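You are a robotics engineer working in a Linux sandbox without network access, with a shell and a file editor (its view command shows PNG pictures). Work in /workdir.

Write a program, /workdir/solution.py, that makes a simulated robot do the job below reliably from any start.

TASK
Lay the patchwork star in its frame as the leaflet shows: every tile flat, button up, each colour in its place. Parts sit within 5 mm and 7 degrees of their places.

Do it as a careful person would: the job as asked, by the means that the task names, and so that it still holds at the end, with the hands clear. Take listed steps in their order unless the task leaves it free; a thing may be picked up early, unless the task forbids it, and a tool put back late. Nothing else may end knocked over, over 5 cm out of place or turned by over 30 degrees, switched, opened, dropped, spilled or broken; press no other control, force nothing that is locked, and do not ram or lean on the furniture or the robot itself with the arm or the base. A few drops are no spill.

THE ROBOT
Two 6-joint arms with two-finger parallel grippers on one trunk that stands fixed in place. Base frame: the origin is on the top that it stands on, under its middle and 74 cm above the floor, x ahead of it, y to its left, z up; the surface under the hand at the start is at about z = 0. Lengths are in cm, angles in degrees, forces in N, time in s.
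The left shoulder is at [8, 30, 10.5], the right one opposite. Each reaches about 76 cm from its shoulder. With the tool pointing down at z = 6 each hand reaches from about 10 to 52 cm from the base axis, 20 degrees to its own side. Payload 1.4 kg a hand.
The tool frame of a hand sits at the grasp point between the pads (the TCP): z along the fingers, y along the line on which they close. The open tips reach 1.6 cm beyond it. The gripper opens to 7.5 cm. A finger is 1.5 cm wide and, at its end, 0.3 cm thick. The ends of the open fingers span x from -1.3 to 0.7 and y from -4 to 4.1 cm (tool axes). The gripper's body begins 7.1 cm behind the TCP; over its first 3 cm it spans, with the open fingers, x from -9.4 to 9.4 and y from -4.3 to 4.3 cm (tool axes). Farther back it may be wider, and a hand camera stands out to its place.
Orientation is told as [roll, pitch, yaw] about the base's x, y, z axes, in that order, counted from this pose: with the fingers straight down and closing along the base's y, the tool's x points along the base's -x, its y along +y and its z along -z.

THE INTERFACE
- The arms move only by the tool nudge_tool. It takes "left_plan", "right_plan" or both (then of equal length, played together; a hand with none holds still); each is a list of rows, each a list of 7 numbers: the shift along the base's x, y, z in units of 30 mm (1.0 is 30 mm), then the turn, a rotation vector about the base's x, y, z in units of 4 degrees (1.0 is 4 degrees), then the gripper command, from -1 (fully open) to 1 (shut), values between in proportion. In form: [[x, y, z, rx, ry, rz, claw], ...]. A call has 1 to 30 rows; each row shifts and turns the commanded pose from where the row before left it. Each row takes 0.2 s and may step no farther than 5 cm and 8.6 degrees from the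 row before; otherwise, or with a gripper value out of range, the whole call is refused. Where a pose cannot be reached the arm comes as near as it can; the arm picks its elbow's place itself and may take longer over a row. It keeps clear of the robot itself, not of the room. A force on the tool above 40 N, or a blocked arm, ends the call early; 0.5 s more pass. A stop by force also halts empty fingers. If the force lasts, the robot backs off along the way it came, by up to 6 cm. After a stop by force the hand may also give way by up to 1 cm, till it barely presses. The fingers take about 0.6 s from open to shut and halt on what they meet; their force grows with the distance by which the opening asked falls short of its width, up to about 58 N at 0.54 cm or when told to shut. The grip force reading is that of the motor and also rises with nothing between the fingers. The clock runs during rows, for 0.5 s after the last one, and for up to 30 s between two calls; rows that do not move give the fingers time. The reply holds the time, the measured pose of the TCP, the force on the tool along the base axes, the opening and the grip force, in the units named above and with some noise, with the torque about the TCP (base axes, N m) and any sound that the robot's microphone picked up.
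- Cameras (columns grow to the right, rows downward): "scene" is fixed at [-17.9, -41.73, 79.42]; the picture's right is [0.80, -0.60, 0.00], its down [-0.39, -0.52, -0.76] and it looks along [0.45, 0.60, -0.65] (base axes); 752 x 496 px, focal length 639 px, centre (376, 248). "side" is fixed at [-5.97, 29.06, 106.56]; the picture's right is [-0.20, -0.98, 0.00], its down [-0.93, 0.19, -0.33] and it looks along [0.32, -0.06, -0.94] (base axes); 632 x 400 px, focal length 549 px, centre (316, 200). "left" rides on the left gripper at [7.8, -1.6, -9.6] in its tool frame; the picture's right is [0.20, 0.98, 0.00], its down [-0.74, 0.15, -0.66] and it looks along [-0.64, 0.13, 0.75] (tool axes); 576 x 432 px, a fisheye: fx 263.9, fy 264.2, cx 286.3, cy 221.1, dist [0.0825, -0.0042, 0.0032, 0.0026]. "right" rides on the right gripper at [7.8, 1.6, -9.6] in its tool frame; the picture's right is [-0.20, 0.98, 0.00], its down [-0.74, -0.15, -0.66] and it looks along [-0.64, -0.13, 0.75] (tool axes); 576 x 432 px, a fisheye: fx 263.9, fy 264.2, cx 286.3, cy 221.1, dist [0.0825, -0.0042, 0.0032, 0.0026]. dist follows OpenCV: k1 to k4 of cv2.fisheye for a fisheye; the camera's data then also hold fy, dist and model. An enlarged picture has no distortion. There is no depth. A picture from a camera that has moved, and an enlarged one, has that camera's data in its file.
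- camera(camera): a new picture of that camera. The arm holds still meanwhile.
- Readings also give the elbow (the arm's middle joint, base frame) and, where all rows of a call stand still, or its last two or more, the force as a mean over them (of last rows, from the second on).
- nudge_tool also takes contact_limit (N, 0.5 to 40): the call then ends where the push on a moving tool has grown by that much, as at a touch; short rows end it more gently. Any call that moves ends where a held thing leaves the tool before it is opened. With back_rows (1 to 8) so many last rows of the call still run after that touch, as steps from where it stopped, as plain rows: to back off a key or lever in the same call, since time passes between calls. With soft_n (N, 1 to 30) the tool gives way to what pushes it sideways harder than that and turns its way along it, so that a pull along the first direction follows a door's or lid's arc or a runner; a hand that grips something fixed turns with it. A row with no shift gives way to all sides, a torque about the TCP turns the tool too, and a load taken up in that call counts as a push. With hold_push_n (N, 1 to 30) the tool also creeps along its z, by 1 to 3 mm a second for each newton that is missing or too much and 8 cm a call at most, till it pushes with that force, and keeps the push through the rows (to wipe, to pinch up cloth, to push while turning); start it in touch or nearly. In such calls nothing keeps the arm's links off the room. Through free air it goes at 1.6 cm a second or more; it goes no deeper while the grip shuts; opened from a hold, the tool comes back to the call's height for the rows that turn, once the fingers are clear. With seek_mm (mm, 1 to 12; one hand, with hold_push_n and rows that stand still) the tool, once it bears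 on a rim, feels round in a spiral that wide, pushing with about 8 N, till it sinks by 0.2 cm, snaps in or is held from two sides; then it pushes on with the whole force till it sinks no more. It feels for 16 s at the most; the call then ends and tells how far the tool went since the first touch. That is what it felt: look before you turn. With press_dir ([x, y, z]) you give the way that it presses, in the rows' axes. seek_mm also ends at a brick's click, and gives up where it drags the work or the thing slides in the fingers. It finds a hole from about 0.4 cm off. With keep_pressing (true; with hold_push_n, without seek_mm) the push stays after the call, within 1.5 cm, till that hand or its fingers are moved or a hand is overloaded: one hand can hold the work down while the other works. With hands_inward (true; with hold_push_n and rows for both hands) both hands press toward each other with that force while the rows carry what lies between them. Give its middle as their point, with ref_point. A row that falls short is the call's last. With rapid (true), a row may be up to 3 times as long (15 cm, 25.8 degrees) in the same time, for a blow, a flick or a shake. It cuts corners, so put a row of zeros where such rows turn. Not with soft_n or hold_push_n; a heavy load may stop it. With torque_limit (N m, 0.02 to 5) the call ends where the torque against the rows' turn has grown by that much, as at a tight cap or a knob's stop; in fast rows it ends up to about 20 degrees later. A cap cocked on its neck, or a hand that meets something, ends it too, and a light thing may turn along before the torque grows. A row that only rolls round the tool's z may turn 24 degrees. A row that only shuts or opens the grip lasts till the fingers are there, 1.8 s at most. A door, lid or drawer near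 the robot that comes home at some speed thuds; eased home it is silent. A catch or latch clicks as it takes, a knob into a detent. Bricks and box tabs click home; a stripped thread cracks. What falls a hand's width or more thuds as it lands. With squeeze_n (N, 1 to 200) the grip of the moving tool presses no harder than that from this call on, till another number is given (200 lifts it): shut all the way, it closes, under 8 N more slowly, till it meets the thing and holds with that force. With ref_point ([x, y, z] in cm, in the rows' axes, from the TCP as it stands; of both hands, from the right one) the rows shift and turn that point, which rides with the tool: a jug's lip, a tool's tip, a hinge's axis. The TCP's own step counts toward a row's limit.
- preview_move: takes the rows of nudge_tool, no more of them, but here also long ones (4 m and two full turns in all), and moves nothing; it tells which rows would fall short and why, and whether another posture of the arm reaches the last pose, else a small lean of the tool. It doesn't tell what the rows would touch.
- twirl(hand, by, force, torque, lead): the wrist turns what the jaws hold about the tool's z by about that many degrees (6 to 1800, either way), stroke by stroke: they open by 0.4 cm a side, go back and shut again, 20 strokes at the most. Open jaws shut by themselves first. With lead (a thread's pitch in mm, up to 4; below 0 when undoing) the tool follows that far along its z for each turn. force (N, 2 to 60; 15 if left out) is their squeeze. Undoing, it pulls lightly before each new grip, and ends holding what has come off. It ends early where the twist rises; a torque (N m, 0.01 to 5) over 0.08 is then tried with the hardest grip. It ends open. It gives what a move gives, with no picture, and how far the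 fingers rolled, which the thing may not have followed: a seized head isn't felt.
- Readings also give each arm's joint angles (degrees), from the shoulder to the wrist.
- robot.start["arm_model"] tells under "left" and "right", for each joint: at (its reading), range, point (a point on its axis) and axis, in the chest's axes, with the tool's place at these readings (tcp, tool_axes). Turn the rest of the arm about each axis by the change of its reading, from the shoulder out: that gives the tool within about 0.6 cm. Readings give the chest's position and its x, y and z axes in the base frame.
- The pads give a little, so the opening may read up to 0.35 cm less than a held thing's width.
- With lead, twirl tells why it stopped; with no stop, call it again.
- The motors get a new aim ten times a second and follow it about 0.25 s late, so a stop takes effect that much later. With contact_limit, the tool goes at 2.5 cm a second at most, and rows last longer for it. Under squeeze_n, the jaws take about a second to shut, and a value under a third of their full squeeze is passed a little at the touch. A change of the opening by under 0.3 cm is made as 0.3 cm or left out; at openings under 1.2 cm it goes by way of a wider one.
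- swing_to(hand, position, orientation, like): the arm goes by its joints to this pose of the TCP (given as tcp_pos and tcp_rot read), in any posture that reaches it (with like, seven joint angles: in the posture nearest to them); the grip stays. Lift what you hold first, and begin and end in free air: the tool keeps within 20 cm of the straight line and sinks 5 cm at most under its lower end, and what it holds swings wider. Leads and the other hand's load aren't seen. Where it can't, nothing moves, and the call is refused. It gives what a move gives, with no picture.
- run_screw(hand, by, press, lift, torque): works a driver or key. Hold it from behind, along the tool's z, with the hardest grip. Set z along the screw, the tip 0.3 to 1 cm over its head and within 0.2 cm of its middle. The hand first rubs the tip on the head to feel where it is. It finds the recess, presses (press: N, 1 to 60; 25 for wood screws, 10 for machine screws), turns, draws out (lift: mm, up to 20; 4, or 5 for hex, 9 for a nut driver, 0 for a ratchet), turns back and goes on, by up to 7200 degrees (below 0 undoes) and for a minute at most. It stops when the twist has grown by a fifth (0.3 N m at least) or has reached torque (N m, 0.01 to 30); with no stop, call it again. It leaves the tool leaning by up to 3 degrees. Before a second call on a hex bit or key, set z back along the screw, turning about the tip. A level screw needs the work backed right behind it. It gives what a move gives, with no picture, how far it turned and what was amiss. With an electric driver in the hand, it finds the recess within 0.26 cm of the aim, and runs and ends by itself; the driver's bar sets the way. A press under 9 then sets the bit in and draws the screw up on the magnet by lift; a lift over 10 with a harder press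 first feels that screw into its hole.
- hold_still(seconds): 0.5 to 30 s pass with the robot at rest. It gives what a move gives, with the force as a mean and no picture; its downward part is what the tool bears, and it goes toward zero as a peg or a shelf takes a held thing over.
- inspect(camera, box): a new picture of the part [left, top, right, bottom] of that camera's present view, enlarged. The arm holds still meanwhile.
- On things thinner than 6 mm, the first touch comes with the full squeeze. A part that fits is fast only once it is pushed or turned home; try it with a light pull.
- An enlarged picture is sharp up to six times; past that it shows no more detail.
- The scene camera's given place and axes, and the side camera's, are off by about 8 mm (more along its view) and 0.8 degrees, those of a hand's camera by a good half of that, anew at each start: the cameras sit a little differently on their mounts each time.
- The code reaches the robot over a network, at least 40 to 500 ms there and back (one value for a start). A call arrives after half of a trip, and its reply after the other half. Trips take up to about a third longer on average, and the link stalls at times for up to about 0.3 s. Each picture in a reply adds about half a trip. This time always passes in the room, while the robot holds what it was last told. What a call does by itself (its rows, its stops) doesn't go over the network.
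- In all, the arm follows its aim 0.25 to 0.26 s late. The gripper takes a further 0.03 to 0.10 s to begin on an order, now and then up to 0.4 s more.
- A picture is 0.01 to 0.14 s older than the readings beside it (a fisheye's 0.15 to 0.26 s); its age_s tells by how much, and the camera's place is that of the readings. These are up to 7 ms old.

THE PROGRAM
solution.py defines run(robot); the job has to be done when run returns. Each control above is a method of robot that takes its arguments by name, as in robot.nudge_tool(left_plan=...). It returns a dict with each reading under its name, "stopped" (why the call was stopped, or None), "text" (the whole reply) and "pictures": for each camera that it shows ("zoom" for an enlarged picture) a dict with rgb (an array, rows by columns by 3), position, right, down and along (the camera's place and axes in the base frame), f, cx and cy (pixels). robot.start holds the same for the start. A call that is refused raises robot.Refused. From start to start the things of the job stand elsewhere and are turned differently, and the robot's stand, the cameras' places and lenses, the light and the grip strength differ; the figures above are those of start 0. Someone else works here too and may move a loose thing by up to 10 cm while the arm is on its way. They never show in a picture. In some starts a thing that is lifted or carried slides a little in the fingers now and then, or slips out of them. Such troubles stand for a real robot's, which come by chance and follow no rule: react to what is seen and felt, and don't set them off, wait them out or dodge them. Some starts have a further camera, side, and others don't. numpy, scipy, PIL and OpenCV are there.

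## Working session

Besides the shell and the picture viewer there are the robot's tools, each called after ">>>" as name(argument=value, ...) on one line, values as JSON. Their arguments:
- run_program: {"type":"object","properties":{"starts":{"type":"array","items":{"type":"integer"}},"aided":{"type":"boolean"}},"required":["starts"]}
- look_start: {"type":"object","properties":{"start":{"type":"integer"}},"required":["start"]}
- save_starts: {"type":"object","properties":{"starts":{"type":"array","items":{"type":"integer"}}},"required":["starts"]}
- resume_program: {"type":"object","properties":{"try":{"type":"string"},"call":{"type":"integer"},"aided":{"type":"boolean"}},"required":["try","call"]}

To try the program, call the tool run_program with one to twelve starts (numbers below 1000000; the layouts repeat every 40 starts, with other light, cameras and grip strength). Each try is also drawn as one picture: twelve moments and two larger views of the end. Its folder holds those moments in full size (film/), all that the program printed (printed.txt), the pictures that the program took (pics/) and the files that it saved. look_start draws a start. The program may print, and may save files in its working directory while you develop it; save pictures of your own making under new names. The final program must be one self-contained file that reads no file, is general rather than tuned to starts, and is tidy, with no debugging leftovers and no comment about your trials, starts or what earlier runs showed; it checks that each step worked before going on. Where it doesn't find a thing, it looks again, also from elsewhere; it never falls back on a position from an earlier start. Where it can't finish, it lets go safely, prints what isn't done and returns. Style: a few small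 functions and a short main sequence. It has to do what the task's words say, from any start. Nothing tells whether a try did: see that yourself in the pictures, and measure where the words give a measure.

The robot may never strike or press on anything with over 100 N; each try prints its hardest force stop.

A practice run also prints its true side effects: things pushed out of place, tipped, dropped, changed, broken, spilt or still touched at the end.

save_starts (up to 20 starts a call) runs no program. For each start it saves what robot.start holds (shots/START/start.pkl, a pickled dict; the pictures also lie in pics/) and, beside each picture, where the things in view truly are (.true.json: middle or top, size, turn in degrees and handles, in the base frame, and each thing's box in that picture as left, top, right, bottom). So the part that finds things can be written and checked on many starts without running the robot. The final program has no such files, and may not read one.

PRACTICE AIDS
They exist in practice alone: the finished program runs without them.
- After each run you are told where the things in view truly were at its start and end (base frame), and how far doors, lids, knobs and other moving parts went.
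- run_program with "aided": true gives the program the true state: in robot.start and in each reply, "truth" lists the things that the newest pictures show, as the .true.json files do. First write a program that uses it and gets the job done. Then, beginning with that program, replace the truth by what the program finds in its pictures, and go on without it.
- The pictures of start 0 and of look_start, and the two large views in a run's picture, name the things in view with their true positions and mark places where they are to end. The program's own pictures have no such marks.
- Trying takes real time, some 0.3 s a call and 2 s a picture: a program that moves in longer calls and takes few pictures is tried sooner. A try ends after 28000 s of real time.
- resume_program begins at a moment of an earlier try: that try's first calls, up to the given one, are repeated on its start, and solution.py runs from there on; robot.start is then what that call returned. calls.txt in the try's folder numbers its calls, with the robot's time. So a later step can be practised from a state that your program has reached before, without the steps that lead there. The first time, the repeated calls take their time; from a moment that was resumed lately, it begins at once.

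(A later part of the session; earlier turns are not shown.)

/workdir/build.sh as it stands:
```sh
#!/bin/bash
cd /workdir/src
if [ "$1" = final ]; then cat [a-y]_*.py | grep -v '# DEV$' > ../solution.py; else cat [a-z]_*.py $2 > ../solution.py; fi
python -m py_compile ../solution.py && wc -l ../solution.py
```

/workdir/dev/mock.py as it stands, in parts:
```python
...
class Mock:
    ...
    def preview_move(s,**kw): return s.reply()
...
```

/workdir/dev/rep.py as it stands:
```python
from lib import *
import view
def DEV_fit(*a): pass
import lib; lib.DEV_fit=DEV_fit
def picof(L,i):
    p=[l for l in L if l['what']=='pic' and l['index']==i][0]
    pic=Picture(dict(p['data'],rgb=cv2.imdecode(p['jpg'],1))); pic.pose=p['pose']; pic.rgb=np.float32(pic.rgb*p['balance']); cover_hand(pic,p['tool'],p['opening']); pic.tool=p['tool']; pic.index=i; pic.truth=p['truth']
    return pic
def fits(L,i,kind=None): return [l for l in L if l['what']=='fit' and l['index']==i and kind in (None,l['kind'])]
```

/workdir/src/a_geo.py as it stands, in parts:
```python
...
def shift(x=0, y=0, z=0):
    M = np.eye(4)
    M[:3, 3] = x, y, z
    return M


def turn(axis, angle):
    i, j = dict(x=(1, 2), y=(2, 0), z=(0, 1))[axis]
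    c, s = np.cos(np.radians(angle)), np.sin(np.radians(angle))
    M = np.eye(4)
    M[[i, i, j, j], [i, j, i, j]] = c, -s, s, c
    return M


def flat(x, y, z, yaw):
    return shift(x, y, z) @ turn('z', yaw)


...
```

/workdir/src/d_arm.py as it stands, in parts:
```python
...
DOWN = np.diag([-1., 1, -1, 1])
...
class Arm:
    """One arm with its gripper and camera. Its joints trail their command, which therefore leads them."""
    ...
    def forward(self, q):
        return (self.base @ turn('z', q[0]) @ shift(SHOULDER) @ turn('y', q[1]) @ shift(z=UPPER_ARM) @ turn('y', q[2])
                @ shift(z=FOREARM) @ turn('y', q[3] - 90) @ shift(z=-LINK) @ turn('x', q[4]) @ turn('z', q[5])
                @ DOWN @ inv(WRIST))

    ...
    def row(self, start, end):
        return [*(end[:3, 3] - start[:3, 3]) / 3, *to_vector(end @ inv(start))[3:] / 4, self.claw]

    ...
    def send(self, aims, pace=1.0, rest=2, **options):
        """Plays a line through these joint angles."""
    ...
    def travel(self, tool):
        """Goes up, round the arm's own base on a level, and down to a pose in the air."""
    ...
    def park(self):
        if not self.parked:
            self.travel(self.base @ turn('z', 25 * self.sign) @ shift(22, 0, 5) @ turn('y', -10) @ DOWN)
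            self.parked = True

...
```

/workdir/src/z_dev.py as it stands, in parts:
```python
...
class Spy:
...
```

```bash
cd /workdir; cat src/e_task.py
```

```text
# ---------------------------------------------------------------- the table

FARTHEST = 51.5


class Table:
    """What is known of the frame, of the tiles laid in it and of the loose ones."""

    def __init__(self, robot):
        self.arms = [Arm(robot, 'left'), Arm(robot, 'right')]
        self.frame, self.laid, self.loose = None, {}, []
        self.spots = np.array([(x, y, 0.) for x, y in product(range(-8, 52, 4), range(-76, 80, 4))
                               if 10 < min(apart(arm.base, shift(x, y)) for arm in self.arms) < 56 and np.hypot(x, y) > 8])
        self.unseen = np.ones(len(self.spots))

    def use(self, arm):
        for other in self.arms:
            if other is not arm:
                other.park()
        return arm

    def nearest_arm(self, pose):
        return min(self.arms, key=lambda arm: apart(arm.base, pose))

    def open_slots(self, kind):
        return [slot for slot in SLOTS if slot[0] == kind and slot not in self.laid]

    def known(self, kind):
        return [tile for tile in self.loose if tile.kind == kind]

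    def quilt(self):
        """The frame and the laid tiles, each with its pose."""
        return [('frame', self.frame)] + [(slot[0], self.frame @ pose) for slot, pose in self.laid.items()]

    def look_over(self, spot, roll=0):
        """A picture from high above a spot, by the nearer arm; None if that can't get there."""
        arm = self.nearest_arm(spot)
        x, y = spot[:2, 3] - arm.base[:2, 3]
        tool = arm.base @ turn('z', np.degrees(np.arctan2(y, x))) @ flat(np.clip(np.hypot(x, y), 18, 38), 0, 4.5, roll) @ DOWN
        if self.use(arm).reaches(tool):
            arm.claw = -1
            arm.travel(tool)
            return arm.look()

    def see_frame(self, pic, slack=(1, 1, 0.8, 2, 2, 4)):
        """Finds the frame and the laid tiles in a picture; gives how much of each of these tiles shows, and fits."""
        riders = [(slot[0], pose) for slot, pose in self.laid.items()]

        def guesses():
            if self.frame is not None:
                yield self.frame
            yield from candidates(pic, 'frame', flat(*pic.pose[:2, 3], 0, 0) if self.frame is None else self.frame, 22)

        for guess in guesses():
            found = fit(pic, 'frame', guess, slack, min(1.2, 2 * slack[0]), riders)
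            found = fit(pic, 'frame', found.pose, slack, 0.3, riders)
            DEV_fit(pic, 'frame', guess, found, frame_quality(found.shares))  # DEV
            if frame_quality(found.shares) > 0.6:
                self.frame = found.pose
                for slot, pose, shares in zip(list(self.laid), found.riders, found.shares[1:]):
                    if tile_quality(shares) > 0.6:
                        self.laid[slot] = pose
                return {slot: shares.mean(0) for slot, shares in zip(self.laid, found.shares[1:])}
        raise Trouble('the frame is not to be seen')

    def find_frame(self):
        places = [] if self.frame is None else [self.frame] * 2
        places += [shift(x, y) for x, y in product((32, 22, 40), (8, -8, 24, -24, 40, -40))]
        for i, place in enumerate(places):
            pic = self.look_over(place, (0, 30)[i % 2 and place is self.frame])
            if pic:
                with suppress(Trouble):
                    return self.see_frame(pic)
        raise Trouble('the frame is not to be found')

    def note_tiles(self, pic):
        """Brings the list of loose tiles up to date with a picture."""
        below = flat(*(pic.pose[:2, 3] + 10 * pic.pose[:2, 2]), 0.4, 0)
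        self.unseen *= 1 - 0.9 * in_view(pic, self.spots)
        self.loose = [tile for tile in self.loose
                      if in_view(pic, tile.pose[None, :3, 3])[0] < 0.7 or tile_at(pic, tile.kind, tile.pose)]
        for kind in filter(self.open_slots, NOMINAL):
            for tile in tiles_near(pic, kind, below, 24):
                if (tile.pose[0, 3] < FARTHEST and all(t.score < tile.score for t in self.loose if overlap(tile, t))
                        and not any(apart(pose, tile.pose) < 1.5 for k, pose in self.quilt() if k == kind)):
                    self.loose = [t for t in self.loose if not overlap(tile, t)] + [tile]

    def search(self, kind, near):
        """Looks over the table, from near a place on outward, till no tile of this kind is missing."""
        around = norm(self.spots[:, None] - self.spots, axis=2) < 13
        for i in range(24):
            if len(self.known(kind)) >= (len(self.open_slots(kind)) if i < 8 else 1):
                return
            best = np.argmax(around @ (self.unseen * np.exp(-norm(self.spots - near[:3, 3], axis=1) / 15)))
            pic = self.look_over(shift(*self.spots[best]), 0 if i < 6 else (-30, 30)[i % 2])
            self.unseen[around[best]] *= 0.5
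            if pic:
                self.note_tiles(pic)
            DEV_log('search', self.spots[best, :2], [len(self.known(k)) for k in NOMINAL])  # DEV
        if not self.known(kind):
            raise Trouble(f'no {kind} tile is to be found')

    def bare_spot(self, arms, radius):
        """A free place on the table that both of these arms reach with ease."""
        def unease(points):
            reach = np.array([norm(points - arm.base[:3, 3], axis=1) for arm in arms])
            barred = (abs(moved(inv(self.frame), points)[:, :2]).max(1) < OUTER + radius) | (reach.min(0) < 22)
            return reach.max(0) + 100 * (barred | (norm(points, axis=1) < 9 + radius) | (points[:, 0] < 8))

        spots = self.spots
        for _ in range(4):
            spot = shift(*spots[unease(spots).argmin()])
            pic = self.look_over(spot)
            bare = bare_spots(pic, spot, radius) if pic else []
            if len(bare) and unease(bare).min() < 48:
                return shift(*bare[unease(bare).argmin()])
            spots = spots[norm(spots - spot[:3, 3], axis=1) > 14]


# ---------------------------------------------------------------- planning

LEANS, EASY = (0, 8, 16, 24), 4.5
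GRIPS = [flat(0, 0, 1.8 + 0.012 * lean, yaw) @ turn('y', -lean) @ DOWN @ shift(0.3, 0, -0.95)
         for lean in LEANS for yaw in range(0, 360, 15)]
GRIP_COSTS = np.repeat(np.square(LEANS) / 100, 24)


def strains(arms, poses):
    """For each arm and grip, how awkward it is to hold a tile at all of these poses."""
    return np.array([[max(arm.strain(pose @ grip) for pose in poses) for grip in GRIPS] for arm in arms])


def slot_strains(table, slot):
    route = [table.frame @ SLOTS[slot] @ step for step in ROUTE[slot[0]]]
    return strains(table.arms, [shift(z=1) @ route[0], route[-1]])


def turns_of(kind, pose):
    """The poses in which a tile looks the same."""
    return [pose @ turn('z', angle) for angle in range(0, 360, SYMMETRY[kind])]


def pick_costs(arms, kind, pose):
    return np.array([strains(arms, [shift(z=0.3) @ M]) + GRIP_COSTS for M in turns_of(kind, pose)])


def choose(table, tile, costs, **goal):
    """The cheapest way of taking a tile that keeps the robot clear of itself."""
    for index in np.argsort(costs, axis=None)[:30]:
        way, arm, grip = np.unravel_index(index, costs.shape)
        start = turns_of(tile.kind, tile.pose)[way]
        if np.isfinite(costs.flat[index]) and table.use(table.arms[arm]).reaches(shift(z=0.3) @ start @ GRIPS[grip]):
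            DEV_log('plan', goal.get('slot', 'relay'), table.arms[arm].side, costs.flat[index], 'lean', LEANS[grip // 24], to_vector(start)[[0, 1, 2, 5]], table.arms[arm].inverse(start @ GRIPS[grip])[3:])  # DEV
            return Record(tile=tile, arm=table.arms[arm], start=start, grip=GRIPS[grip], **goal)
    table.loose = [other for other in table.loose if other is not tile]
    raise Trouble(f'a {tile.kind} tile is out of reach')


def plan(table, kind):
    """Shares the open slots of a kind among its loose tiles, and gives the move to be made next."""
    tiles, slots = table.known(kind), table.open_slots(kind)
    picks = [pick_costs(table.arms, kind, tile.pose) for tile in tiles]
    ends = [slot_strains(table, slot) for slot in slots]
    costs = np.array([[(pick + end).min() for end in ends] for pick in picks])
    pairs = zip(*linear_sum_assignment(np.minimum(costs, EASY + 1)))
    i, j = min(pairs, key=lambda pair: (apart(tiles[pair[0]].pose, table.frame) > 13, costs[pair]))
    if costs[i, j] > EASY:
        arms = [table.nearest_arm(pose) for pose in (tiles[i].pose, table.frame @ SLOTS[slots[j]])]
        spot = table.bare_spot(arms, norm(SHAPE[kind], axis=1).max() + 1.2)
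        if spot is not None:
            stops = [spot @ turn('z', yaw) for yaw in range(0, 360, 30)]
            first = [picks[i] + strains(table.arms, [stop]) for stop in stops]
            second = np.array([(strains(table.arms, [stop]) + GRIP_COSTS + ends[j]).min() for stop in stops])
            k = np.argmin(np.min(first, axis=(1, 2, 3)) + second)
            if second[k] < costs[i, j] - 1:
                return choose(table, tiles[i], first[k], slot=None, stop=stops[k])
    return choose(table, tiles[i], picks[i] + ends[j], slot=slots[j])


# ---------------------------------------------------------------- handling tiles

HOVER = shift(z=4.6)
ROUGH, FINE = (1, 1, 0.8, 2, 2, 4), (0.3, 0.3, 0.15, 0.6, 0.6, 1)


def holds_button(arm):
    return 0.8 < arm.opening < 1.9


def check_hold(arm):
    if not holds_button(arm):
        raise Trouble(f'the {arm.held.kind} tile is not held by its button')


def take(table, move):
    """Picks a tile up by its button."""
    arm, kind = move.arm, move.tile.kind
    table.loose = [tile for tile in table.loose if tile is not move.tile]
    arm.claw = -1
    arm.travel(HOVER @ move.start @ move.grip)
    pic = arm.zoom(kind, move.start, table.quilt()[1:], 36)
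    tile = next(iter(tiles_near(pic, kind, move.start, 2.2)), None) or tile_at(pic, kind, move.start, reach=0.8)
    if tile is None or mismatch(tile.pose, move.start) > 2.5:
        raise Trouble(f'the {kind} tile is no longer where it lay')
    DEV_log('hover', to_vector(tile.pose), tile.score, 'bias', DEBUG['bias'])  # DEV
    arm.claw = 1 - 2 * NARROW / WIDE
    if mismatch(tile.pose @ move.grip, inv(HOVER) @ arm.tool) > 0.6:
        arm.go(shift(z=2.5) @ tile.pose @ move.grip, tries=1)
    arm.go(shift(z=0.4) @ tile.pose @ move.grip, 0.3, tries=2)
    tile = tile_at(arm.zoom(kind, tile.pose, pic.neighbours), kind, tile.pose, (0.3, 0.3, 0.15, 1, 1, 2))
    if tile is None:
        raise Trouble(f'the {kind} tile is not under the fingers')
    DEV_log('pregrasp', to_vector(tile.pose), tile.score, 'bias', DEBUG['bias'])  # DEV
    arm.go(tile.pose @ move.grip, 0.12, tries=3)
    arm.held = Record(kind=kind, pose=inv(arm.tool) @ tile.pose, source=tile.pose)
    arm.grip(0)
    check_hold(arm)
    arm.go(HOVER @ arm.tool, tries=1)
    check_hold(arm)


def see_held(table, arm):
    """Finds how the tile sits in the fingers."""
    check_hold(arm)
    kind, guess, slid = arm.held.kind, arm.tool @ arm.held.pose, (0.5, 0.5, 0.5, 8, 8, 15)
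    pic = arm.zoom(kind, guess, table.quilt()[1:])
    tile = (tile_at(pic, kind, guess, (0.2, 0.2, 0.2, 2, 2, 3), 0.4) or tile_at(pic, kind, guess, slid, 1)
            or next(iter(tiles_near(pic, kind, guess, 1.5, slid)), None))
    if tile is None:
        raise Trouble(f'the {kind} tile is not to be seen in the hand')
    DEV_log('held', to_vector(DOWN @ inv(arm.tool) @ tile.pose), tile.score)  # DEV
    arm.held.pose = inv(arm.tool) @ tile.pose


def sight(table, arm, slack):
    """Finds the frame beside the held tile; looks closer at the tile if it seems to have slid."""
    check_hold(arm)
    pic = arm.look()
    pic.neighbours = table.quilt()[1:]
    shown, good = fit(pic, arm.held.kind, arm.tool @ arm.held.pose, [0.005] * 6, 0.2).shares[0].sum(0)
    DEV_log('still', good / shown)  # DEV
    if good < 0.7 * shown:
        see_held(table, arm)
    pic.clear = free_of(pic, [(arm.held.kind, arm.tool @ arm.held.pose)])[0]
    table.see_frame(pic, slack)


def let_go(arm):
    arm.ease()
    arm.grip(2.8)
    arm.held = None
    arm.go(HOVER @ arm.tool, tries=1)


def lay(table, arm, slot):
    """Sets the held tile into its slot, and lets go once it lies flat there."""
    kind = slot[0]

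    def tool(step, lift=0.):
        return table.frame @ shift(z=lift) @ SLOTS[slot] @ step @ inv(arm.held.pose)

    for attempt in range(4):
        corner = turn('z', 90 * attempt * (kind == 'pink'))
        entry, *route = [corner @ step @ inv(corner) for step in ROUTE[kind]]
        above, low = 4 - entry[2, 3], 0.6 if kind == 'pink' else 1.2
        arm.travel(tool(entry, above))
        see_held(table, arm)
        sight(table, arm, ROUGH)
        if mismatch(arm.tool, arm.forward(arm.solve(tool(entry, above)))) > 2.5:
            continue
        arm.go(tool(entry, above - 1), 1.05, tries=2)
        arm.go(tool(entry, low), 0.2, tries=2)
        sight(table, arm, FINE)
        arm.go(tool(entry, low), 0.1, tries=3)
        arm.go(tool(entry), 0.12, tries=2, pace=0.3)
        for step in route:
            arm.go(tool(step), 0.08, tries=2 if step is not route[-1] else 1, pace=0.2, learn=False)
        see_held(table, arm)
        sight(table, arm, FINE)
        pose = inv(table.frame) @ arm.tool @ arm.held.pose
        DEV_log('seat', slot, to_vector(inv(SLOTS[slot]) @ pose))  # DEV
        if moved(pose, at_height(SHAPE[kind], 0))[:, 2].max() < FLOOR + 0.45 and apart(pose, SLOTS[slot]) < 0.45:
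            let_go(arm)
            table.laid[slot] = flat(*pose[:2, 3], FLOOR, yaw_of(pose))
            return
        arm.go(tool(entry, above), tries=1)
    raise Trouble(f'the {kind} tile does not go into its place')


def put_down(table, arm, pose):
    """Lowers the held tile at a free place till it rests, and lets go."""
    arm.travel(HOVER @ pose @ inv(arm.held.pose))
    check_hold(arm)
    for height in (2, *np.arange(1.2, -1.5, -0.4)):
        tool = shift(z=height) @ pose @ inv(arm.held.pose)
        arm.go(tool, tries=2 if height == 2 else 1, learn=height == 2)
        if height < 2 and arm.tool[2, 3] > tool[2, 3] + 0.3:
            break
    table.loose.append(Record(kind=arm.held.kind, pose=arm.tool @ arm.held.pose, score=0.5))
    let_go(arm)


def clear_hands(table):
    """Puts back what is still held, and lifts the open hands."""
    for arm in table.arms:
        if arm.held and holds_button(arm):
            put_down(table, arm, arm.held.source)
        elif arm.held or arm.tool[2, 3] < 6:
            let_go(arm)


def review(table, pic):
    fits = table.see_frame(pic)
    DEV_log('laid', *[f'{k[0]}{i}:{fits[k, i][1]:.1f}/{fits[k, i][0]:.1f}{to_vector(inv(SLOTS[k, i]) @ M)[[0, 1, 5]]}' for (k, i), M in list(table.laid.items())[-3:]])  # DEV


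def run(robot):
    table = Table(robot)
    near, mishaps = None, 0
    try:
        table.find_frame()
        while len(table.laid) < len(SLOTS):
            kind = next(filter(table.open_slots, NOMINAL))
            try:
                table.search(kind, table.frame if near is None else near)
                move = plan(table, kind)
                near = move.start
                take(table, move)
                if move.slot:
                    lay(table, move.arm, move.slot)
                    review(table, move.arm.look())
                else:
                    put_down(table, move.arm, move.stop)
                near = None
            except Trouble as trouble:
                DEV_log('TROUBLE', trouble)  # DEV
                mishaps += 1
                table.unseen[:] = 1
                clear_hands(table)
                if mishaps > 5:
                    raise
        table.find_frame()
    except Trouble as trouble:
        print(f'Not done: {trouble}. Still open:', [slot[0] for slot in SLOTS if slot not in table.laid])
    for arm in table.arms:
        arm.park()
```

```bash
cd /workdir; cat src/b_vis.py src/c_hand.py
```

```text
# ---------------------------------------------------------------- seeing

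EDGE_BIAS, LYING = 0.5, (1, 1, 0.6, 2.5, 2.5, 8)


class Picture:
    """A hand camera's picture, with its pose and a mask of what shows the table."""

    def __init__(self, data):
        self.rgb = data['rgb'].astype(np.float32)
        self.focal = np.array([data['f'], data.get('fy', data['f'])])
        self.centre = np.array([data['cx'], data['cy']])
        self.fisheye = data['dist'] if data.get('model') == 'fisheye' else None
        axes = Rotation.from_matrix(np.transpose([data['right'], data['down'], data['along']]))
        self.pose = from_vector(np.r_[data['position'], axes.as_rotvec(degrees=True)])
        v, u = np.indices(self.rgb.shape[:2])
        radius = np.hypot(u - self.centre[0], v - self.centre[1])
        self.clear = np.uint8(radius < (np.inf if self.fisheye is None else 1.15 * self.focal[0]))
        self.neighbours = []

    def project(self, points):
        P = moved(inv(self.pose), points)
        if self.fisheye is None:
            return P[..., :2] / np.maximum(P[..., 2:], 0.5) * self.focal + self.centre
        r = np.hypot(P[..., 0], P[..., 1]) + 1e-9
        t = np.minimum(np.arctan2(r, P[..., 2]), 1.4)
        bent = t * np.polyval([*self.fisheye[::-1], 1], t * t)
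        return P[..., :2] * (bent / r)[..., None] * self.focal + self.centre

    def cover(self, mask, pose, corners):
        """Blanks out what a convex body with these corners hides."""
        points = moved(pose, (corners[:, None] + corners).reshape(-1, 3) / 2)
        cv2.fillConvexPoly(mask, cv2.convexHull(np.int32(np.round(self.project(points)))), 0)


def ground(half, grain, z):
    steps = np.arange(-half, half, 1 / grain)
    return np.stack(np.meshgrid(steps, steps, [z], indexing='ij'), -1)[:, :, 0]


def sample(image, uv):
    uv = uv.astype(np.float32)
    return cv2.remap(image, uv[..., 0], uv[..., 1], cv2.INTER_LINEAR)


def prism(points, low, high):
    return np.vstack([at_height(points, low), at_height(points, high)])


def along(a, b, tint, margin=0.25):
    """Points on the edge from a to b, each with the edge's direction and the tint that is high on its left."""
    steps = np.linspace(margin, norm(b - a) - margin, int(4 * norm(b - a)))[:, None]
    return np.c_[a + steps * unit(b - a), np.tile([*unit(b - a), *tint], (len(steps), 1))]


def outline(pic, kind, pose, neighbours):
    """The sharp edges of a thing in this picture. Where a tile shows its side, that is the seam."""
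    eye, edges = (inv(pose) @ pic.pose)[:3, 3], []
    if kind == 'frame':
        outer, inner = square(OUTER), square(INNER)[::-1]
        return ([along(*at_height(side, RIM), TINT[kind]) for side, d in zip(sides(outer), outside(outer, eye)) if d < 0.5]
                + [along(*at_height(side, FLOOR if d > 0 else RIM), TINT[kind])
                   for side, d in zip(sides(inner), outside(inner, eye))])
    for (a, b), d in zip(sides(SHAPE[kind]), outside(SHAPE[kind], eye)):
        before = [*((a + b) / 2 + 0.4 * unit(b - a)[::-1] * [1, -1]), 0.55]
        bare = (SEAM * d * pic.focal[0] / norm(eye - before) ** 2 > 4
                and not any(fills(k, moved(inv(M) @ pose, before)) for k, M in neighbours))
        edges.append(along(*at_height([a, b], SEAM if bare else THICK), (SEAM_TINT if bare else TINT)[kind]))
    return edges


def fills(kind, point):
    """Whether a point, in a thing's own axes, lies within it."""
    if kind == 'frame':
        return point[2] < RIM + 0.2 and abs(point[:2]).max() > INNER
    return point[2] < THICK and outside(SHAPE[kind], point).max() < 0


def free_of(pic, tiles):
    """Masks of what these tiles leave in sight, and of what their buttons alone do."""
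    beside, over = pic.clear.copy(), pic.clear.copy()
    for kind, pose in tiles:
        pic.cover(beside, pose, prism(SHAPE[kind] * 1.06, 0, THICK))
        pic.cover(over, pose, prism(circle(BUTTON_RADIUS), THICK, BUTTON_TOP))
    return beside & over, over


def find_edges(pic, masks, backing, points, ways, tints, reach):
    """Searches across each edge point for the sharpest fall of its tint."""
    uv = pic.project(points)
    tangent = (pic.project(points + 0.01 * ways) - uv) * 100
    normal = unit(tangent)[:, ::-1] * [-1, 1]
    scale = pic.focal[0] / norm(points - pic.pose[:3, 3], axis=1)
    span = np.maximum(reach * scale, 3)
    steps = np.linspace(-1.5, 1.5, 31)
    line = uv[:, None] + (span[:, None] * steps)[..., None] * normal[:, None]
    tint = sum(sample(pic.rgb, line + s * tangent[:, None]) for s in (-0.16, -0.08, 0, 0.08, 0.16)) / 5
    fall = -gaussian_filter1d((tint * tints[:, None]).sum(2), 1.5, axis=1, order=1)
    free = np.where(backing[:, None], sample(masks[0], line), sample(masks[1], line)) > 0
    best = 4 + (fall * free * np.exp(-0.5 * steps ** 2))[:, 4:-4].argmax(1)
    a, b, c = (fall[np.arange(len(uv)), best + k] for k in (-1, 0, 1))
    offset = steps[best] + 0.1 * np.clip(0.5 * (c - a) / np.maximum(2 * b - a - c, 1e-6), -1, 1)
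    return Record(uv=uv + (offset * span)[:, None] * normal, normal=normal, scale=scale, shown=free[:, 11:20].all(1),
                  found=(b > 1.5) & (b >= a) & (b >= c))


def fit(pic, kind, pose, slack, reach, riders=(), edges=None):
    """Fits a thing's pose, and the places of the tiles that ride on it, to the edges in a picture.

    slack tells how far the pose may be off along and about its axes, reach how far to search (cm).
    Gives the pose, the riders' poses and, for each thing, the share of each edge that shows and that fits.
    """
    kinds = [kind] + [k for k, _ in riders]
    places = [np.eye(4)] + [M for _, M in riders]
    things = [(k, pose @ M) for k, M in zip(kinds, places)]
    edges = [edges] if edges else [outline(pic, *thing, things if riders else pic.neighbours) for thing in things]
    marks = [np.vstack(e) for e in edges]
    owner = np.repeat(np.arange(len(kinds)), [len(m) for m in marks])
    tints = np.vstack(marks)[:, 6:]
    slack = np.r_[slack, EDGE_BIAS, [0.12, 0.12, 2] * len(riders)]
    x = np.zeros(len(slack))

    def placed(x):
        return [M @ flat(a, b, 0, c) for M, (a, b, c) in zip(places, np.r_[0, 0, 0, x[7:]].reshape(-1, 3))]

    def points(x, ahead=0):
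        local = [moved(M, m[:, :3] + ahead * m[:, 3:6]) for M, m in zip(placed(x), marks)]
        return moved(pose @ from_vector(x[:6]), np.vstack(local))

    for reach in np.geomspace(reach, 0.1, 5):
        masks = free_of(pic, [(k, pose @ from_vector(x[:6]) @ M) for k, M in zip(kinds, placed(x)) if k in SHAPE])
        seen = find_edges(pic, masks, (owner == 0) & bool(riders), points(x), points(x, 1) - points(x), tints, reach)

        def misses(x):
            pixels = ((pic.project(points(x)) - seen.uv) * seen.normal).sum(1) + x[6]
            return pixels / np.hypot(0.04 * seen.scale, 0.9)

        miss, J = misses(x), np.zeros((len(owner), len(x)))
        for k in range(min(len(x), 10)):
            columns = [k] if k < 7 else np.arange(k, len(x), 3)
            nudged = x + 0.01 * np.isin(np.arange(len(x)), columns)
            J[np.arange(len(owner)), k if k < 7 else k + 3 * np.maximum(owner - 1, 0)] += (misses(nudged) - miss) * 100
        for width in reach * np.array([20, 10, 7, 5, 5]):
            weight = seen.shown * seen.found / (1 + (miss / width) ** 2)
            step = -np.linalg.solve(J.T * weight @ J + np.diag(slack ** -2.), J.T * weight @ miss + x / slack ** 2)
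            x, miss = x + step, miss + J @ step
    good = seen.shown & seen.found & (abs(miss) < 1.3)
    cuts = np.cumsum([len(e) for thing in edges for e in thing])[:-1]
    shares = np.array([[s.mean(), g.mean()] for s, g in zip(np.split(seen.shown, cuts), np.split(good, cuts))])
    shares = np.split(shares, np.cumsum([len(thing) for thing in edges])[:-1])
    DEBUG.update(bias=x[6], seen=seen, good=good, miss=miss, owner=owner, uv=pic.project(points(x)), cuts=cuts)  # DEV
    return Record(pose=pose @ from_vector(x[:6]), riders=placed(x)[1:], shares=shares)


def likeness(kind, rgb):
    """How much each pixel has the kind's colour."""
    r, g, b = np.moveaxis(np.log(rgb + 12), -1, 0)
    if kind == 'yellow':
        return np.clip(np.minimum(r, g) - b, 0, 0.5) + 0.5 * g
    if kind == 'white':
        return np.minimum(np.minimum(r, g), b)
    if kind == 'red':
        return np.clip(r - g - np.maximum(g - b, 0), 0, 0.7)
    if kind == 'blue':
        return np.clip(b - np.maximum(r, g), 0, 0.4)
    if kind == 'pink':
        return r + 0.5 * np.clip(r - g, -0.2, 0.3) - np.maximum(g - b, 0)
    return np.clip(np.minimum(r - g, 2 * (g - b) + 0.05), 0, 0.3)


def template(kind, yaw, grain):
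    """Masks of the kind's shape, and of the shape with its surroundings, from above."""
    half = int(grain * (16.5 if kind == 'frame' else norm(SHAPE[kind], axis=1).max() + 1))
    size = (2 * half + 1,) * 2
    shape = np.zeros(np.multiply(size, 4), np.uint8)
    for corners, ink in [(square(OUTER), 255), (square(INNER), 0)] if kind == 'frame' else [(SHAPE[kind], 255)]:
        corners = (corners @ turn('z', yaw)[:2, :2].T)[:, ::-1]
        cv2.fillConvexPoly(shape, np.int32((corners * grain + half + 0.5) * 64 - 8), ink, shift=4)
    wide = cv2.dilate(shape, cv2.getStructuringElement(cv2.MORPH_ELLIPSE, (2 * int(grain * 3.6) + 1,) * 2))
    return [np.float32(cv2.resize(m, size, interpolation=cv2.INTER_AREA)) / 255 for m in (shape, wide)]


def candidates(pic, kind, plane, spread):
    """Rough poses, best first, at which a thing on this plane and near its origin matches the picture."""
    grain, top, least, size = (1.5, RIM, 0.3, 16) if kind == 'frame' else (3, THICK, 0.5, 7)
    grid = ground(spread + size, grain, top)
    uv, eye = pic.project(moved(plane, grid)), (inv(plane) @ pic.pose)[:3, 3] - [0, 0, top]
    shown = sample(pic.clear, uv) * (norm(grid[..., :2] - eye[:2], axis=-1) < 2.5 * eye[2])
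    value = likeness(kind, sample(cv2.GaussianBlur(pic.rgb, (0, 0), 0.07 * pic.focal[0] / max(eye[2], 8)), uv))
    value -= value.mean()
    sums = np.float32(np.dstack([shown, shown * value, shown * value ** 2]))
    best, yaws = np.zeros(shown.shape), np.zeros(shown.shape)
    for yaw in range(0, SYMMETRY[kind], 5 if kind in ('frame', 'pink') else 10):
        shape, wide = template(kind, yaw, grain)
        inside, total, _ = cv2.split(cv2.filter2D(sums, -1, shape, borderType=cv2.BORDER_CONSTANT))
        n, first, second = cv2.split(cv2.filter2D(sums, -1, wide, borderType=cv2.BORDER_CONSTANT) + 1e-3)
        spreads = (inside - inside ** 2 / n) * (second - first ** 2 / n + 0.03 ** 2 * n)
        score = (total - inside * first / n) / np.sqrt(np.maximum(spreads, 1e-6))
        score *= (n > least * wide.sum()) & (inside > least * shape.sum())
        yaws[score > best] = yaw
        best = np.maximum(best, score)
    best *= norm(grid[..., :2], axis=-1) < spread
    peaks = np.argwhere((best == cv2.dilate(best, np.ones((9, 9)))) & (best > (0.35 if kind == 'frame' else 0.5)))
    peaks = sorted(peaks, key=lambda p: -best[tuple(p)])[:12]
    return [plane @ flat(*grid[i, j, :2], 0, yaws[i, j] - SYMMETRY[kind] * (yaws[i, j] > SYMMETRY[kind] / 2))
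            for i, j in peaks]


def tile_quality(shares, edges=3):
    """How well a tile's worst edge fits, from 0 to 1; nothing if too little of the tile shows."""
    shown, good = shares.T
    doubt = 0.35 * (1.3 - shown)
    return (shown.sum() > 0.4 * edges and (good > 0.15).sum() >= edges) * ((good + doubt) / (shown + doubt)).min()


def frame_quality(shares):
    """The same for the frame with the tiles in it, taken as a whole."""
    shown, good = shares[0].sum(0) + sum(0.15 * tile.sum(0) for tile in shares[1:])
    return (good > 1.3 and (shares[0][:, 1] > 0.15).sum() >= 2) * good / (shown + 0.05)


def has_colour(pic, kind, pose):
    """Whether the fabric of the tile at this pose is of the kind's colour."""
    points = np.vstack([np.linspace(a, b, 12) for a, b in sides(at_height(SHAPE[kind] * 0.8, THICK))])
    uv = pic.project(moved(pose, points))[None]
    colours = sample(pic.rgb, uv)[sample(pic.clear, uv) > 0]
    if not len(colours):
        return False
    r, g, b = np.median(np.log(colours + 12), axis=0)
    return dict(yellow=g - b > (0.12 if g < 5.5 else 0.02) and r - g < 0.3, white=abs(r - g) < 0.2 and abs(g - b) < 0.25,
                red=r - g > 0.4, blue=b - r > 0.25, pink=-0.1 < r - g < 0.7 and g - b < 0.2)[kind]


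def tile_at(pic, kind, guess, slack=LYING, reach=0.6):
    """The tile that fits the picture near a guess, or None."""
    found = fit(pic, kind, guess, slack, reach)
    if pic.fisheye is None:
        found = fit(pic, kind, found.pose, slack, 0.2)
    score = tile_quality(found.shares[0], 2 if pic.fisheye is None else 3)
    DEV_fit(pic, kind, guess, found, score)  # DEV
    if score > 0.5 and (pic.fisheye is None or has_colour(pic, kind, found.pose)):
        return Record(kind=kind, pose=found.pose, score=score * found.shares[0][:, 0].mean())


def tiles_near(pic, kind, plane, spread, slack=LYING):
    """The tiles of a kind that lie around the plane's origin, best first."""
    tiles = []
    found = [tile_at(pic, kind, guess, slack) for guess in candidates(pic, kind, plane, spread)]
    for tile in sorted(filter(None, found), key=lambda t: -t.score):
        if not any(overlap(tile, other) for other in tiles):
            tiles.append(tile)
    return tiles


def overlap(a, b):
    return apart(a.pose, b.pose) < (5.3 if 'pink' in (a.kind, b.kind) else 2.8)


def in_view(pic, points):
    """How well the picture would show a tile at each of these points, from 0 to 1."""
    shown = sample(cv2.erode(pic.clear, np.ones((31, 31)), borderValue=0), pic.project(points)[None])[0]
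    return shown * np.exp(-(norm(points[:, :2] - pic.pose[:2, 3], axis=1) / 26) ** 4)


def bare_spots(pic, plane, radius):
    """The points round a plane's origin about which the picture shows a plain surface as far as the radius."""
    grid = moved(plane, ground(22, 3, 0))
    uv = pic.project(grid)
    steps = cv2.morphologyEx(np.log(sample(cv2.GaussianBlur(pic.rgb, (0, 0), 1.5), uv) + 12), cv2.MORPH_GRADIENT, None)
    plain = np.pad(np.uint8(steps.max(2) < 0.2) & sample(pic.clear, uv), 1)
    return grid[cv2.distanceTransform(plain, cv2.DIST_L2, 5)[1:-1, 1:-1] > 3 * radius]


def finger_edges(opening):
    """The fingers' silhouette in the tool's frame, as the hand camera sees it."""
    rim = np.array([[-3.24, 0.1, -1.49], [-2.03, 0.03, -0.07], [-0.54, 0, 1.55], [0.41, 0, 1.56], [0.62, 0.2, 1.63],
                    [0.58, 0.74, -1.16], [0.59, 1.52, -3.04]]) + [0, opening / 2, 0]
    edges = []
    for line in (rim[::-1], rim * [1, -1, 1]):
        edges += [along(a, b, TINT['finger'], 0.1) for a, b in zip(line, line[1:])]
    return edges


def cover_hand(pic, tool, opening):
    """Masks the fingers and the gripper's body."""
    rings = [(1.72, -0.7, 0.7, 0.32), (-1.1, -3.0, 0.7, 0.85), (-4.6, -5.5, 0.7, 2.5), (-7.1, -6.0, 0.7, 2.5)]
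    for side, (low, high) in product((1, -1), zip(rings, rings[1:])):
        pic.cover(pic.clear, tool, np.array([(x, side * (opening / 2 + y), z) for z, back, front, wide in (low, high)
                                             for x in (back, front) for y in (-0.08, wide)]))
    if pic.fisheye is not None:
        pic.clear[int(pic.centre[1] + 0.4 * pic.focal[1]):] = 0
```

```bash
cd /workdir; ls; ls runs runs/009 runs/009/* | head -80; cat dev/fr.py; cat dev/trk.py
```

```text
__pycache__
build.sh
dev
out
pics
runs
shots
solution.py
src
src_bak1
start0
runs:
002_start1
004_start0
005_start0
005_start8
006_start0
006_start6
007_start0
008_start6
009_start0
009_start6
mock
from rep import *
import sys
def moves(run):
    L=view.load(run); out=[]; last={}
    for l in L:
        if l['what']=='move':
            p=last.get(l['side']); last[l['side']]=l
            if p is not None and not l['text']: out.append(dict(side=l['side'],call=l['call'],q=l['q'],dq=l['q']-p['q'],e=l['cmd']-l['q'],e0=p['cmd']-p['q'],dc=l['cmd']-p['cmd'],tool=l['tool'],op=l['opening'],r=np.hypot(l['tool'][0,3]-6,abs(l['tool'][1,3]-(30 if l['side']=='left' else -30))),F=np.array(l['force'])))
    return out
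def scatter(X,Y,C,xr,yr,size=(380,300),title=''):
    im=np.full((size[1],size[0],3),255,np.uint8)
    f=lambda x,y:(int((x-xr[0])/(xr[1]-xr[0])*size[0]),int((yr[1]-y)/(yr[1]-yr[0])*size[1]))
    for y in range(int(yr[0]),int(yr[1])+1): cv2.line(im,f(xr[0],y),f(xr[1],y),(200,200,200) if y else (0,0,0))
    for x,y,c in zip(X,Y,C): cv2.circle(im,f(x,y),2,c,-1)
    cv2.putText(im,title,(4,14),0,.5,(0,0,0),1); return im
if __name__=='__main__':
    ims=[]
    for run,side in (('009_start6','right'),('009_start6','left'),('009_start0','left'),('008','right')):
        M=[m for m in moves(run) if m['side']==side and m['tool'][2,3]>4.9]
        for j in range(4):
            S=[m for m in M if abs(m['dq'][j])>.25]
            ims.append(scatter([m['r'] for m in S],[m['e'][j] for m in S],[((255,0,0) if m['dq'][j]>2 else (255,170,0)) if m['dq'][j]>0 else ((0,0,255) if m['dq'][j]<-2 else (0,200,200)) for m in S],(12,50),(-3,3),title=f'{run} {side} q{j}'))
    mont(ims,4,'../out/a.png')
from rep import *
import sys
L=view.load(sys.argv[1]); a,b=map(int,sys.argv[2].split('-')); last=None
for l in L:
    if l['what']=='fit': 
        if l['kind']=='frame' and a<=cur<=b: print('      FRAME',to_vector(l['pose']),'%.2f'%l['score'])
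        continue
    cur=l['call']
    if l['what']=='move':
        if a<=cur<=b: print(cur,'tool',l['tool'][:3,3],'dq',l['q']-last['q'],'cmd-q',l['cmd']-l['q'],'F',np.round(l['force']))
        last=l
    elif l['what']=='go' and a<=cur<=b: print('      err',l['err'])
    elif l['what']=='pic' and a<=cur<=b: print('      pic',l['index'])ls: cannot access 'runs/009': No such file or directory
ls: cannot access 'runs/009/*': No such file or directory
```

```bash
cd /workdir; ls runs/009_start6; grep -n -i "preview" runs/009_start6/calls.txt | tail -3 | cut -c1-400
cat > dev/exp1.py <<'EOF'

def run(robot):
    spy = Spy(robot); arms = [Arm(spy, 'left'), Arm(spy, 'right')]
    out = dict(prev=[], fric=[])
    arms[0].park(); arms[1].park()
    arm = arms[0]
    first = robot.start['right_tcp_pos']
    for arm in arms:
        for r in (20, 32, 43):
            arm.travel(arm.base @ flat(r, 0, 3.5, 0) @ turn('y', -5) @ DOWN)
            q0 = arm.command.copy()
            sg = np.array([1, 1, -1, 1, 1, 1])
            seq = list(np.arange(0.4, 2.9, 0.4)) + list(np.arange(2.4, -4.1, -0.4)) + list(np.arange(-3.6, 2.1, 0.4))
            for s in seq:
                arm.send([q0 - sg * s], pace=0.3, rest=2)
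                out['fric'].append(dict(side=arm.side, r=r, cmd=arm.command.copy(), q=arm.joints.copy(), post=arm.posture))
            spy.hold_still(seconds=3)
            arm.send([], rest=2)
            out['fric'].append(dict(side=arm.side, r=r, cmd=arm.command.copy(), q=arm.joints.copy(), post=arm.posture))
        arm.park()
    pickle.dump(out, open('exp.pkl', 'wb'))
    arm = arms[0]
    for heading, roll, lean in [(0, 0, 0), (0, 60, 0), (-100, 0, 0), (60, -90, 0)]:
        poses = [arm.base @ turn('z', heading) @ shift(r, 0, 2.7 - 10.5) @ turn('y', -lean) @ turn('z', roll) @ DOWN for r in range(20, 8, -1)]
        poses = [arm.forward(arm.command)] + poses
        rows = [list(map(float, arm.row(a, b))) for a, b in zip(poses, poses[1:])]
        print(heading, roll, lean, robot.preview_move(left_plan=rows)['text'][:700])
EOF
./build.sh dev ../dev/exp1.py
```

```text
calls.txt
film
film.png
log.pkl
log.txt
pics
printed.txt
solution.py
522:522 749.4 s preview_move
523:523 749.6 s preview_move
524:524 749.9 s preview_move
1009 ../solution.py
```

>>> run_program(starts=[0,6,8,1], aided=true)

```text
start 0: the program ran to its end; ended at 365 s after 260 calls; force stops 0; side effects: none; picture: runs/010_start0/film.png
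truly, at the start (base frame, cm): patchwork frame middle [28.8, 23.3, 1.0], turned -177.0 degrees; pink centre tile middle [43.0, 50.0, 1.7], turned -87.0 degrees; red point tile middle [24.7, 3.6, 1.7], turned -177.0 degrees; red point tile middle [31.9, -11.6, 1.7], turned -94.0 degrees; red point tile middle [39.1, -4.0, 1.7], turned 2.0 degrees; red point tile middle [46.3, 3.6, 1.7], turned 88.0 degrees; blue point tile middle [24.7, -4.0, 1.7], turned -87.0 degrees; blue point tile middle [31.9, 3.6, 1.7], turned -4.0 degrees; blue point tile middle [39.1, -11.6, 1.7], turned 92.0 degrees; blue point tile middle [46.3, -4.0, 1.7], turned 178.0 degrees; white triangle tile middle [12.0, 56.2, 1.2], turned -19.0 degrees; white triangle tile middle [11.9, 41.4, 1.2], turned 179.0 degrees; white triangle tile middle [32.5, 56.0, 1.7], turned -88.0 degrees; white triangle tile middle [32.5, 44.0, 1.7], turned -92.0 degrees; yellow corner tile middle [24.7, -11.6, 1.7], turned -87.0 degrees; yellow corner tile middle [31.9, -4.0, 1.7], turned -94.0 degrees
truly, at the end (base frame, cm): patchwork frame middle [28.8, 23.3, 1.0], turned -177.0 degrees; pink centre tile middle [43.0, 50.0, 1.7], turned -87.0 degrees; red point tile middle [24.7, 3.6, 1.7], turned -177.0 degrees; red point tile middle [31.9, -11.6, 1.7], turned -94.0 degrees; red point tile middle [39.1, -4.0, 1.7], turned 2.0 degrees; red point tile middle [46.3, 3.6, 1.7], turned 88.0 degrees; blue point tile middle [24.7, -4.0, 1.7], turned -87.0 degrees; blue point tile middle [31.9, 3.6, 1.7], turned -4.0 degrees; blue point tile middle [39.1, -11.6, 1.7], turned 92.0 degrees; blue point tile middle [46.3, -4.0, 1.7], turned 178.0 degrees; white triangle tile middle [12.0, 56.2, 1.2], turned -19.0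 degrees; white triangle tile middle [11.9, 41.4, 1.2], turned 179.0 degrees; white triangle tile middle [32.5, 56.0, 1.7], turned -88.0 degrees; white triangle tile middle [32.5, 44.0, 1.7], turned -92.0 degrees; yellow corner tile middle [24.7, -11.6, 1.7], turned -87.0 degrees; yellow corner tile middle [31.9, -4.0, 1.7], turned -94.0 degrees
0 0 0 left hand would fall short: row 5, 6, 7, 8, 9, 10, 11, 12 (row 5: the arm would meet the robot's body; short by 0.4 cm and 0.0 degrees; no clear posture reaches the last pose from here; it does with the tool turned by [21.0, 21.0, 0.0] degrees about the base axes)
0 60 0 left hand would fall short: row 10, 11, 12 (row 10: the arm would meet the robot's body; short by 1.1 cm and 0.0 degrees; no clear posture reaches the last pose from here; it does with the tool turned by [-26.0, 15.0, 0.0] degrees about the base axes)
-100 0 0 left hand would fall short: row 1, 2, 3, 4, 5, 6, 7, 8, 9, 10, 11, 12 (row 1: the arm would meet the robot's body; short by 25.6 cm and 83.0 degrees; no clear posture reaches the last pose from here)
60 -90 0 left hand would fall short: row 7, 8, 9, 10, 11, 12 (row 7: the arm would meet the robot's body; short by 0.8 cm and 0.0 degrees; no clear posture reaches the last pose from here)

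start 6: the program ran to its end; ended at 380 s after 260 calls; force stops 0; side effects: none; picture: runs/010_start6/film.png
truly, at the start (base frame, cm): patchwork frame middle [24.9, -1.3, 1.0], turned -89.0 degrees; pink centre tile middle [38.0, 25.0, 1.7], turned -87.0 degrees; red point tile middle [19.7, -21.4, 1.7], turned -177.0 degrees; red point tile middle [26.9, -36.6, 1.7], turned -94.0 degrees; red point tile middle [34.1, -29.0, 1.7], turned 2.0 degrees; red point tile middle [41.3, -21.4, 1.7], turned 88.0 degrees; blue point tile middle [19.7, -29.0, 1.7], turned -87.0 degrees; blue point tile middle [26.9, -21.4, 1.7], turned -4.0 degrees; blue point tile middle [34.1, -36.6, 1.7], turned 92.0 degrees; blue point tile middle [41.3, -29.0, 1.7], turned 178.0 degrees; white triangle tile middle [20.0, 31.0, 1.7], turned -87.0 degrees; white triangle tile middle [4.3, 16.1, 1.2], turned 80.0 degrees; white triangle tile middle [27.5, 31.0, 1.7], turned -88.0 degrees; white triangle tile middle [24.0, 20.4, 1.7], turned -1.0 degrees; yellow corner tile middle [19.7, -36.6, 1.7], turned -87.0 degrees; yellow corner tile middle [26.9, -29.0, 1.7], turned -94.0 degrees
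truly, at the end (base frame, cm): patchwork frame middle [24.9, -1.3, 1.0], turned -89.0 degrees; pink centre tile middle [38.0, 25.0, 1.7], turned -87.0 degrees; red point tile middle [19.7, -21.4, 1.7], turned -177.0 degrees; red point tile middle [26.9, -36.6, 1.7], turned -94.0 degrees; red point tile middle [34.1, -29.0, 1.7], turned 2.0 degrees; red point tile middle [41.3, -21.4, 1.7], turned 88.0 degrees; blue point tile middle [19.7, -29.0, 1.7], turned -87.0 degrees; blue point tile middle [26.9, -21.4, 1.7], turned -4.0 degrees; blue point tile middle [34.1, -36.6, 1.7], turned 92.0 degrees; blue point tile middle [41.3, -29.0, 1.7], turned 178.0 degrees; white triangle tile middle [20.0, 31.0, 1.7], turned -87.0 degrees; white triangle tile middle [4.3, 16.1, 1.2], turned 80.0 degrees; white triangle tile middle [27.5, 31.0, 1.7], turned -88.0 degrees; white triangle tile middle [24.0, 20.4, 1.7], turned -1.0 degrees; yellow corner tile middle [19.7, -36.6, 1.7], turned -87.0 degrees; yellow corner tile middle [26.9, -29.0, 1.7], turned -94.0 degrees
0 0 0 left hand would fall short: row 5, 6, 7, 8, 9, 10, 11, 12 (row 5: the arm would meet the robot's body; short by 0.5 cm and 0.0 degrees; no clear posture reaches the last pose from here; it does with the tool turned by [21.0, 21.0, 0.0] degrees about the base axes)
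0 60 0 left hand would fall short: row 10, 11, 12 (row 10: the arm would meet the robot's body; short by 1.2 cm and 0.0 degrees; no clear posture reaches the last pose from here; it does with the tool turned by [-26.0, 15.0, 0.0] degrees about the base axes)
-100 0 0 left hand would fall short: row 1, 2, 3, 4, 5, 6, 7, 8, 9, 10, 11, 12 (row 1: the arm would meet the robot's body; short by 25.5 cm and 82.0 degrees; no clear posture reaches the last pose from here)
60 -90 0 left hand would fall short: row 7, 8, 9, 10, 11, 12 (row 7: the arm would meet the robot's body; short by 0.9 cm and 0.0 degrees; no clear posture reaches the last pose from here)

start 8: the program ran to its end; ended at 370 s after 260 calls; force stops 0; side effects: none; picture: runs/010_start8/film.png
truly, at the start (base frame, cm): patchwork frame middle [29.9, 12.8, 1.0], turned -83.0 degrees; pink centre tile middle [43.0, 40.0, 1.7], turned -87.0 degrees; red point tile middle [24.7, -6.4, 1.7], turned -177.0 degrees; red point tile middle [31.9, -21.6, 1.7], turned -94.0 degrees; red point tile middle [39.8, -12.7, 1.7], turned -4.0 degrees; red point tile middle [46.3, -6.4, 1.7], turned 88.0 degrees; blue point tile middle [24.7, -14.0, 1.7], turned -87.0 degrees; blue point tile middle [31.9, -6.4, 1.7], turned -4.0 degrees; blue point tile middle [39.1, -21.6, 1.7], turned 92.0 degrees; blue point tile middle [46.3, -14.0, 1.7], turned 178.0 degrees; white triangle tile middle [12.5, 44.5, 1.2], turned 149.0 degrees; white triangle tile middle [25.0, 34.0, 1.7], turned -94.0 degrees; white triangle tile middle [29.7, 47.4, 1.7], turned -6.0 degrees; white triangle tile middle [32.2, 31.7, 1.7], turned 95.0 degrees; yellow corner tile middle [24.7, -21.6, 1.7], turned -87.0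 degrees; yellow corner tile middle [31.9, -14.0, 1.7], turned -94.0 degrees
truly, at the end (base frame, cm): patchwork frame middle [29.9, 12.8, 1.0], turned -83.0 degrees; pink centre tile middle [43.0, 40.0, 1.7], turned -87.0 degrees; red point tile middle [24.7, -6.4, 1.7], turned -177.0 degrees; red point tile middle [31.9, -21.6, 1.7], turned -94.0 degrees; red point tile middle [39.8, -12.7, 1.7], turned -4.0 degrees; red point tile middle [46.3, -6.4, 1.7], turned 88.0 degrees; blue point tile middle [24.7, -14.0, 1.7], turned -87.0 degrees; blue point tile middle [31.9, -6.4, 1.7], turned -4.0 degrees; blue point tile middle [39.1, -21.6, 1.7], turned 92.0 degrees; blue point tile middle [46.3, -14.0, 1.7], turned 178.0 degrees; white triangle tile middle [12.5, 44.5, 1.2], turned 149.0 degrees; white triangle tile middle [25.0, 34.0, 1.7], turned -94.0 degrees; white triangle tile middle [29.7, 47.4, 1.7], turned -6.0 degrees; white triangle tile middle [32.2, 31.7, 1.7], turned 95.0 degrees; yellow corner tile middle [24.7, -21.6, 1.7], turned -87.0 degrees; yellow corner tile middle [31.9, -14.0, 1.7], turned -94.0 degrees
0 0 0 left hand would fall short: row 5, 6, 7, 8, 9, 10, 11, 12 (row 5: the arm would meet the robot's body; short by 0.4 cm and 0.0 degrees; no clear posture reaches the last pose from here; it does with the tool turned by [21.0, 21.0, 0.0] degrees about the base axes)
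0 60 0 left hand would fall short: row 10, 11, 12 (row 10: the arm would meet the robot's body; short by 1.1 cm and 0.0 degrees; no clear posture reaches the last pose from here; it does with the tool turned by [-26.0, 15.0, 0.0] degrees about the base axes)
-100 0 0 left hand would fall short: row 1, 2, 3, 4, 5, 6, 7, 8, 9, 10, 11, 12 (row 1: the arm would meet the robot's body; short by 25.4 cm and 82.0 degrees; no clear posture reaches the last pose from here)
60 -90 0 left hand would fall short: row 7, 8, 9, 10, 11, 12 (row 7: the arm would meet the robot's body; short by 0.8 cm and 0.0 degrees; no clear posture reaches the last pose from here)

start 1: the program ran to its end; ended at 338 s after 260 calls; force stops 0; side effects: none; picture: runs/010_start1/film.png
truly, at the start (base frame, cm): patchwork frame middle [30.4, 3.5, 1.0], turned -91.0 degrees; pink centre tile middle [43.0, 30.0, 1.7], turned -87.0 degrees; red point tile middle [24.7, -16.4, 1.7], turned -177.0 degrees; red point tile middle [31.9, -31.6, 1.7], turned -94.0 degrees; red point tile middle [39.1, -24.0, 1.7], turned 2.0 degrees; red point tile middle [46.3, -16.4, 1.7], turned 88.0 degrees; blue point tile middle [24.7, -24.0, 1.7], turned -87.0 degrees; blue point tile middle [31.4, -15.8, 1.7], turned 114.0 degrees; blue point tile middle [39.1, -31.6, 1.7], turned 92.0 degrees; blue point tile middle [46.3, -24.0, 1.7], turned 178.0 degrees; white triangle tile middle [25.0, 36.0, 1.7], turned -87.0 degrees; white triangle tile middle [11.6, 16.7, 1.2], turned -165.0 degrees; white triangle tile middle [32.5, 36.0, 1.7], turned -88.0 degrees; white triangle tile middle [32.5, 24.0, 1.7], turned -92.0 degrees; yellow corner tile middle [24.7, -31.6, 1.7], turned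 -87.0 degrees; yellow corner tile middle [31.9, -24.0, 1.7], turned -94.0 degrees
truly, at the end (base frame, cm): patchwork frame middle [30.4, 3.5, 1.0], turned -91.0 degrees; pink centre tile middle [43.0, 30.0, 1.7], turned -87.0 degrees; red point tile middle [24.7, -16.4, 1.7], turned -177.0 degrees; red point tile middle [31.9, -31.6, 1.7], turned -94.0 degrees; red point tile middle [39.1, -24.0, 1.7], turned 2.0 degrees; red point tile middle [46.3, -16.4, 1.7], turned 88.0 degrees; blue point tile middle [24.7, -24.0, 1.7], turned -87.0 degrees; blue point tile middle [31.4, -15.8, 1.7], turned 114.0 degrees; blue point tile middle [39.1, -31.6, 1.7], turned 92.0 degrees; blue point tile middle [46.3, -24.0, 1.7], turned 178.0 degrees; white triangle tile middle [25.0, 36.0, 1.7], turned -87.0 degrees; white triangle tile middle [11.6, 16.7, 1.2], turned -165.0 degrees; white triangle tile middle [32.5, 36.0, 1.7], turned -88.0 degrees; white triangle tile middle [32.5, 24.0, 1.7], turned -92.0 degrees; yellow corner tile middle [24.7, -31.6, 1.7], turned -87.0 degrees; yellow corner tile middle [31.9, -24.0, 1.7], turned -94.0 degrees
0 0 0 left hand would fall short: row 5, 6, 7, 8, 9, 10, 11, 12 (row 5: the arm would meet the robot's body; short by 0.5 cm and 0.0 degrees; no clear posture reaches the last pose from here; it does with the tool turned by [22.0, 21.0, 0.0] degrees about the base axes)
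0 60 0 left hand would fall short: row 10, 11, 12 (row 10: the arm would meet the robot's body; short by 1.2 cm and 0.0 degrees; no clear posture reaches the last pose from here; it does with the tool turned by [-26.0, 15.0, 0.0] degrees about the base axes)
-100 0 0 left hand would fall short: row 1, 2, 3, 4, 5, 6, 7, 8, 9, 10, 11, 12 (row 1: the arm would meet the robot's body; short by 25.7 cm and 84.0 degrees; no clear posture reaches the last pose from here)
60 -90 0 left hand would fall short: row 7, 8, 9, 10, 11, 12 (row 7: the arm would meet the robot's body; short by 0.9 cm and 0.0 degrees; no clear posture reaches the last pose from here)
```

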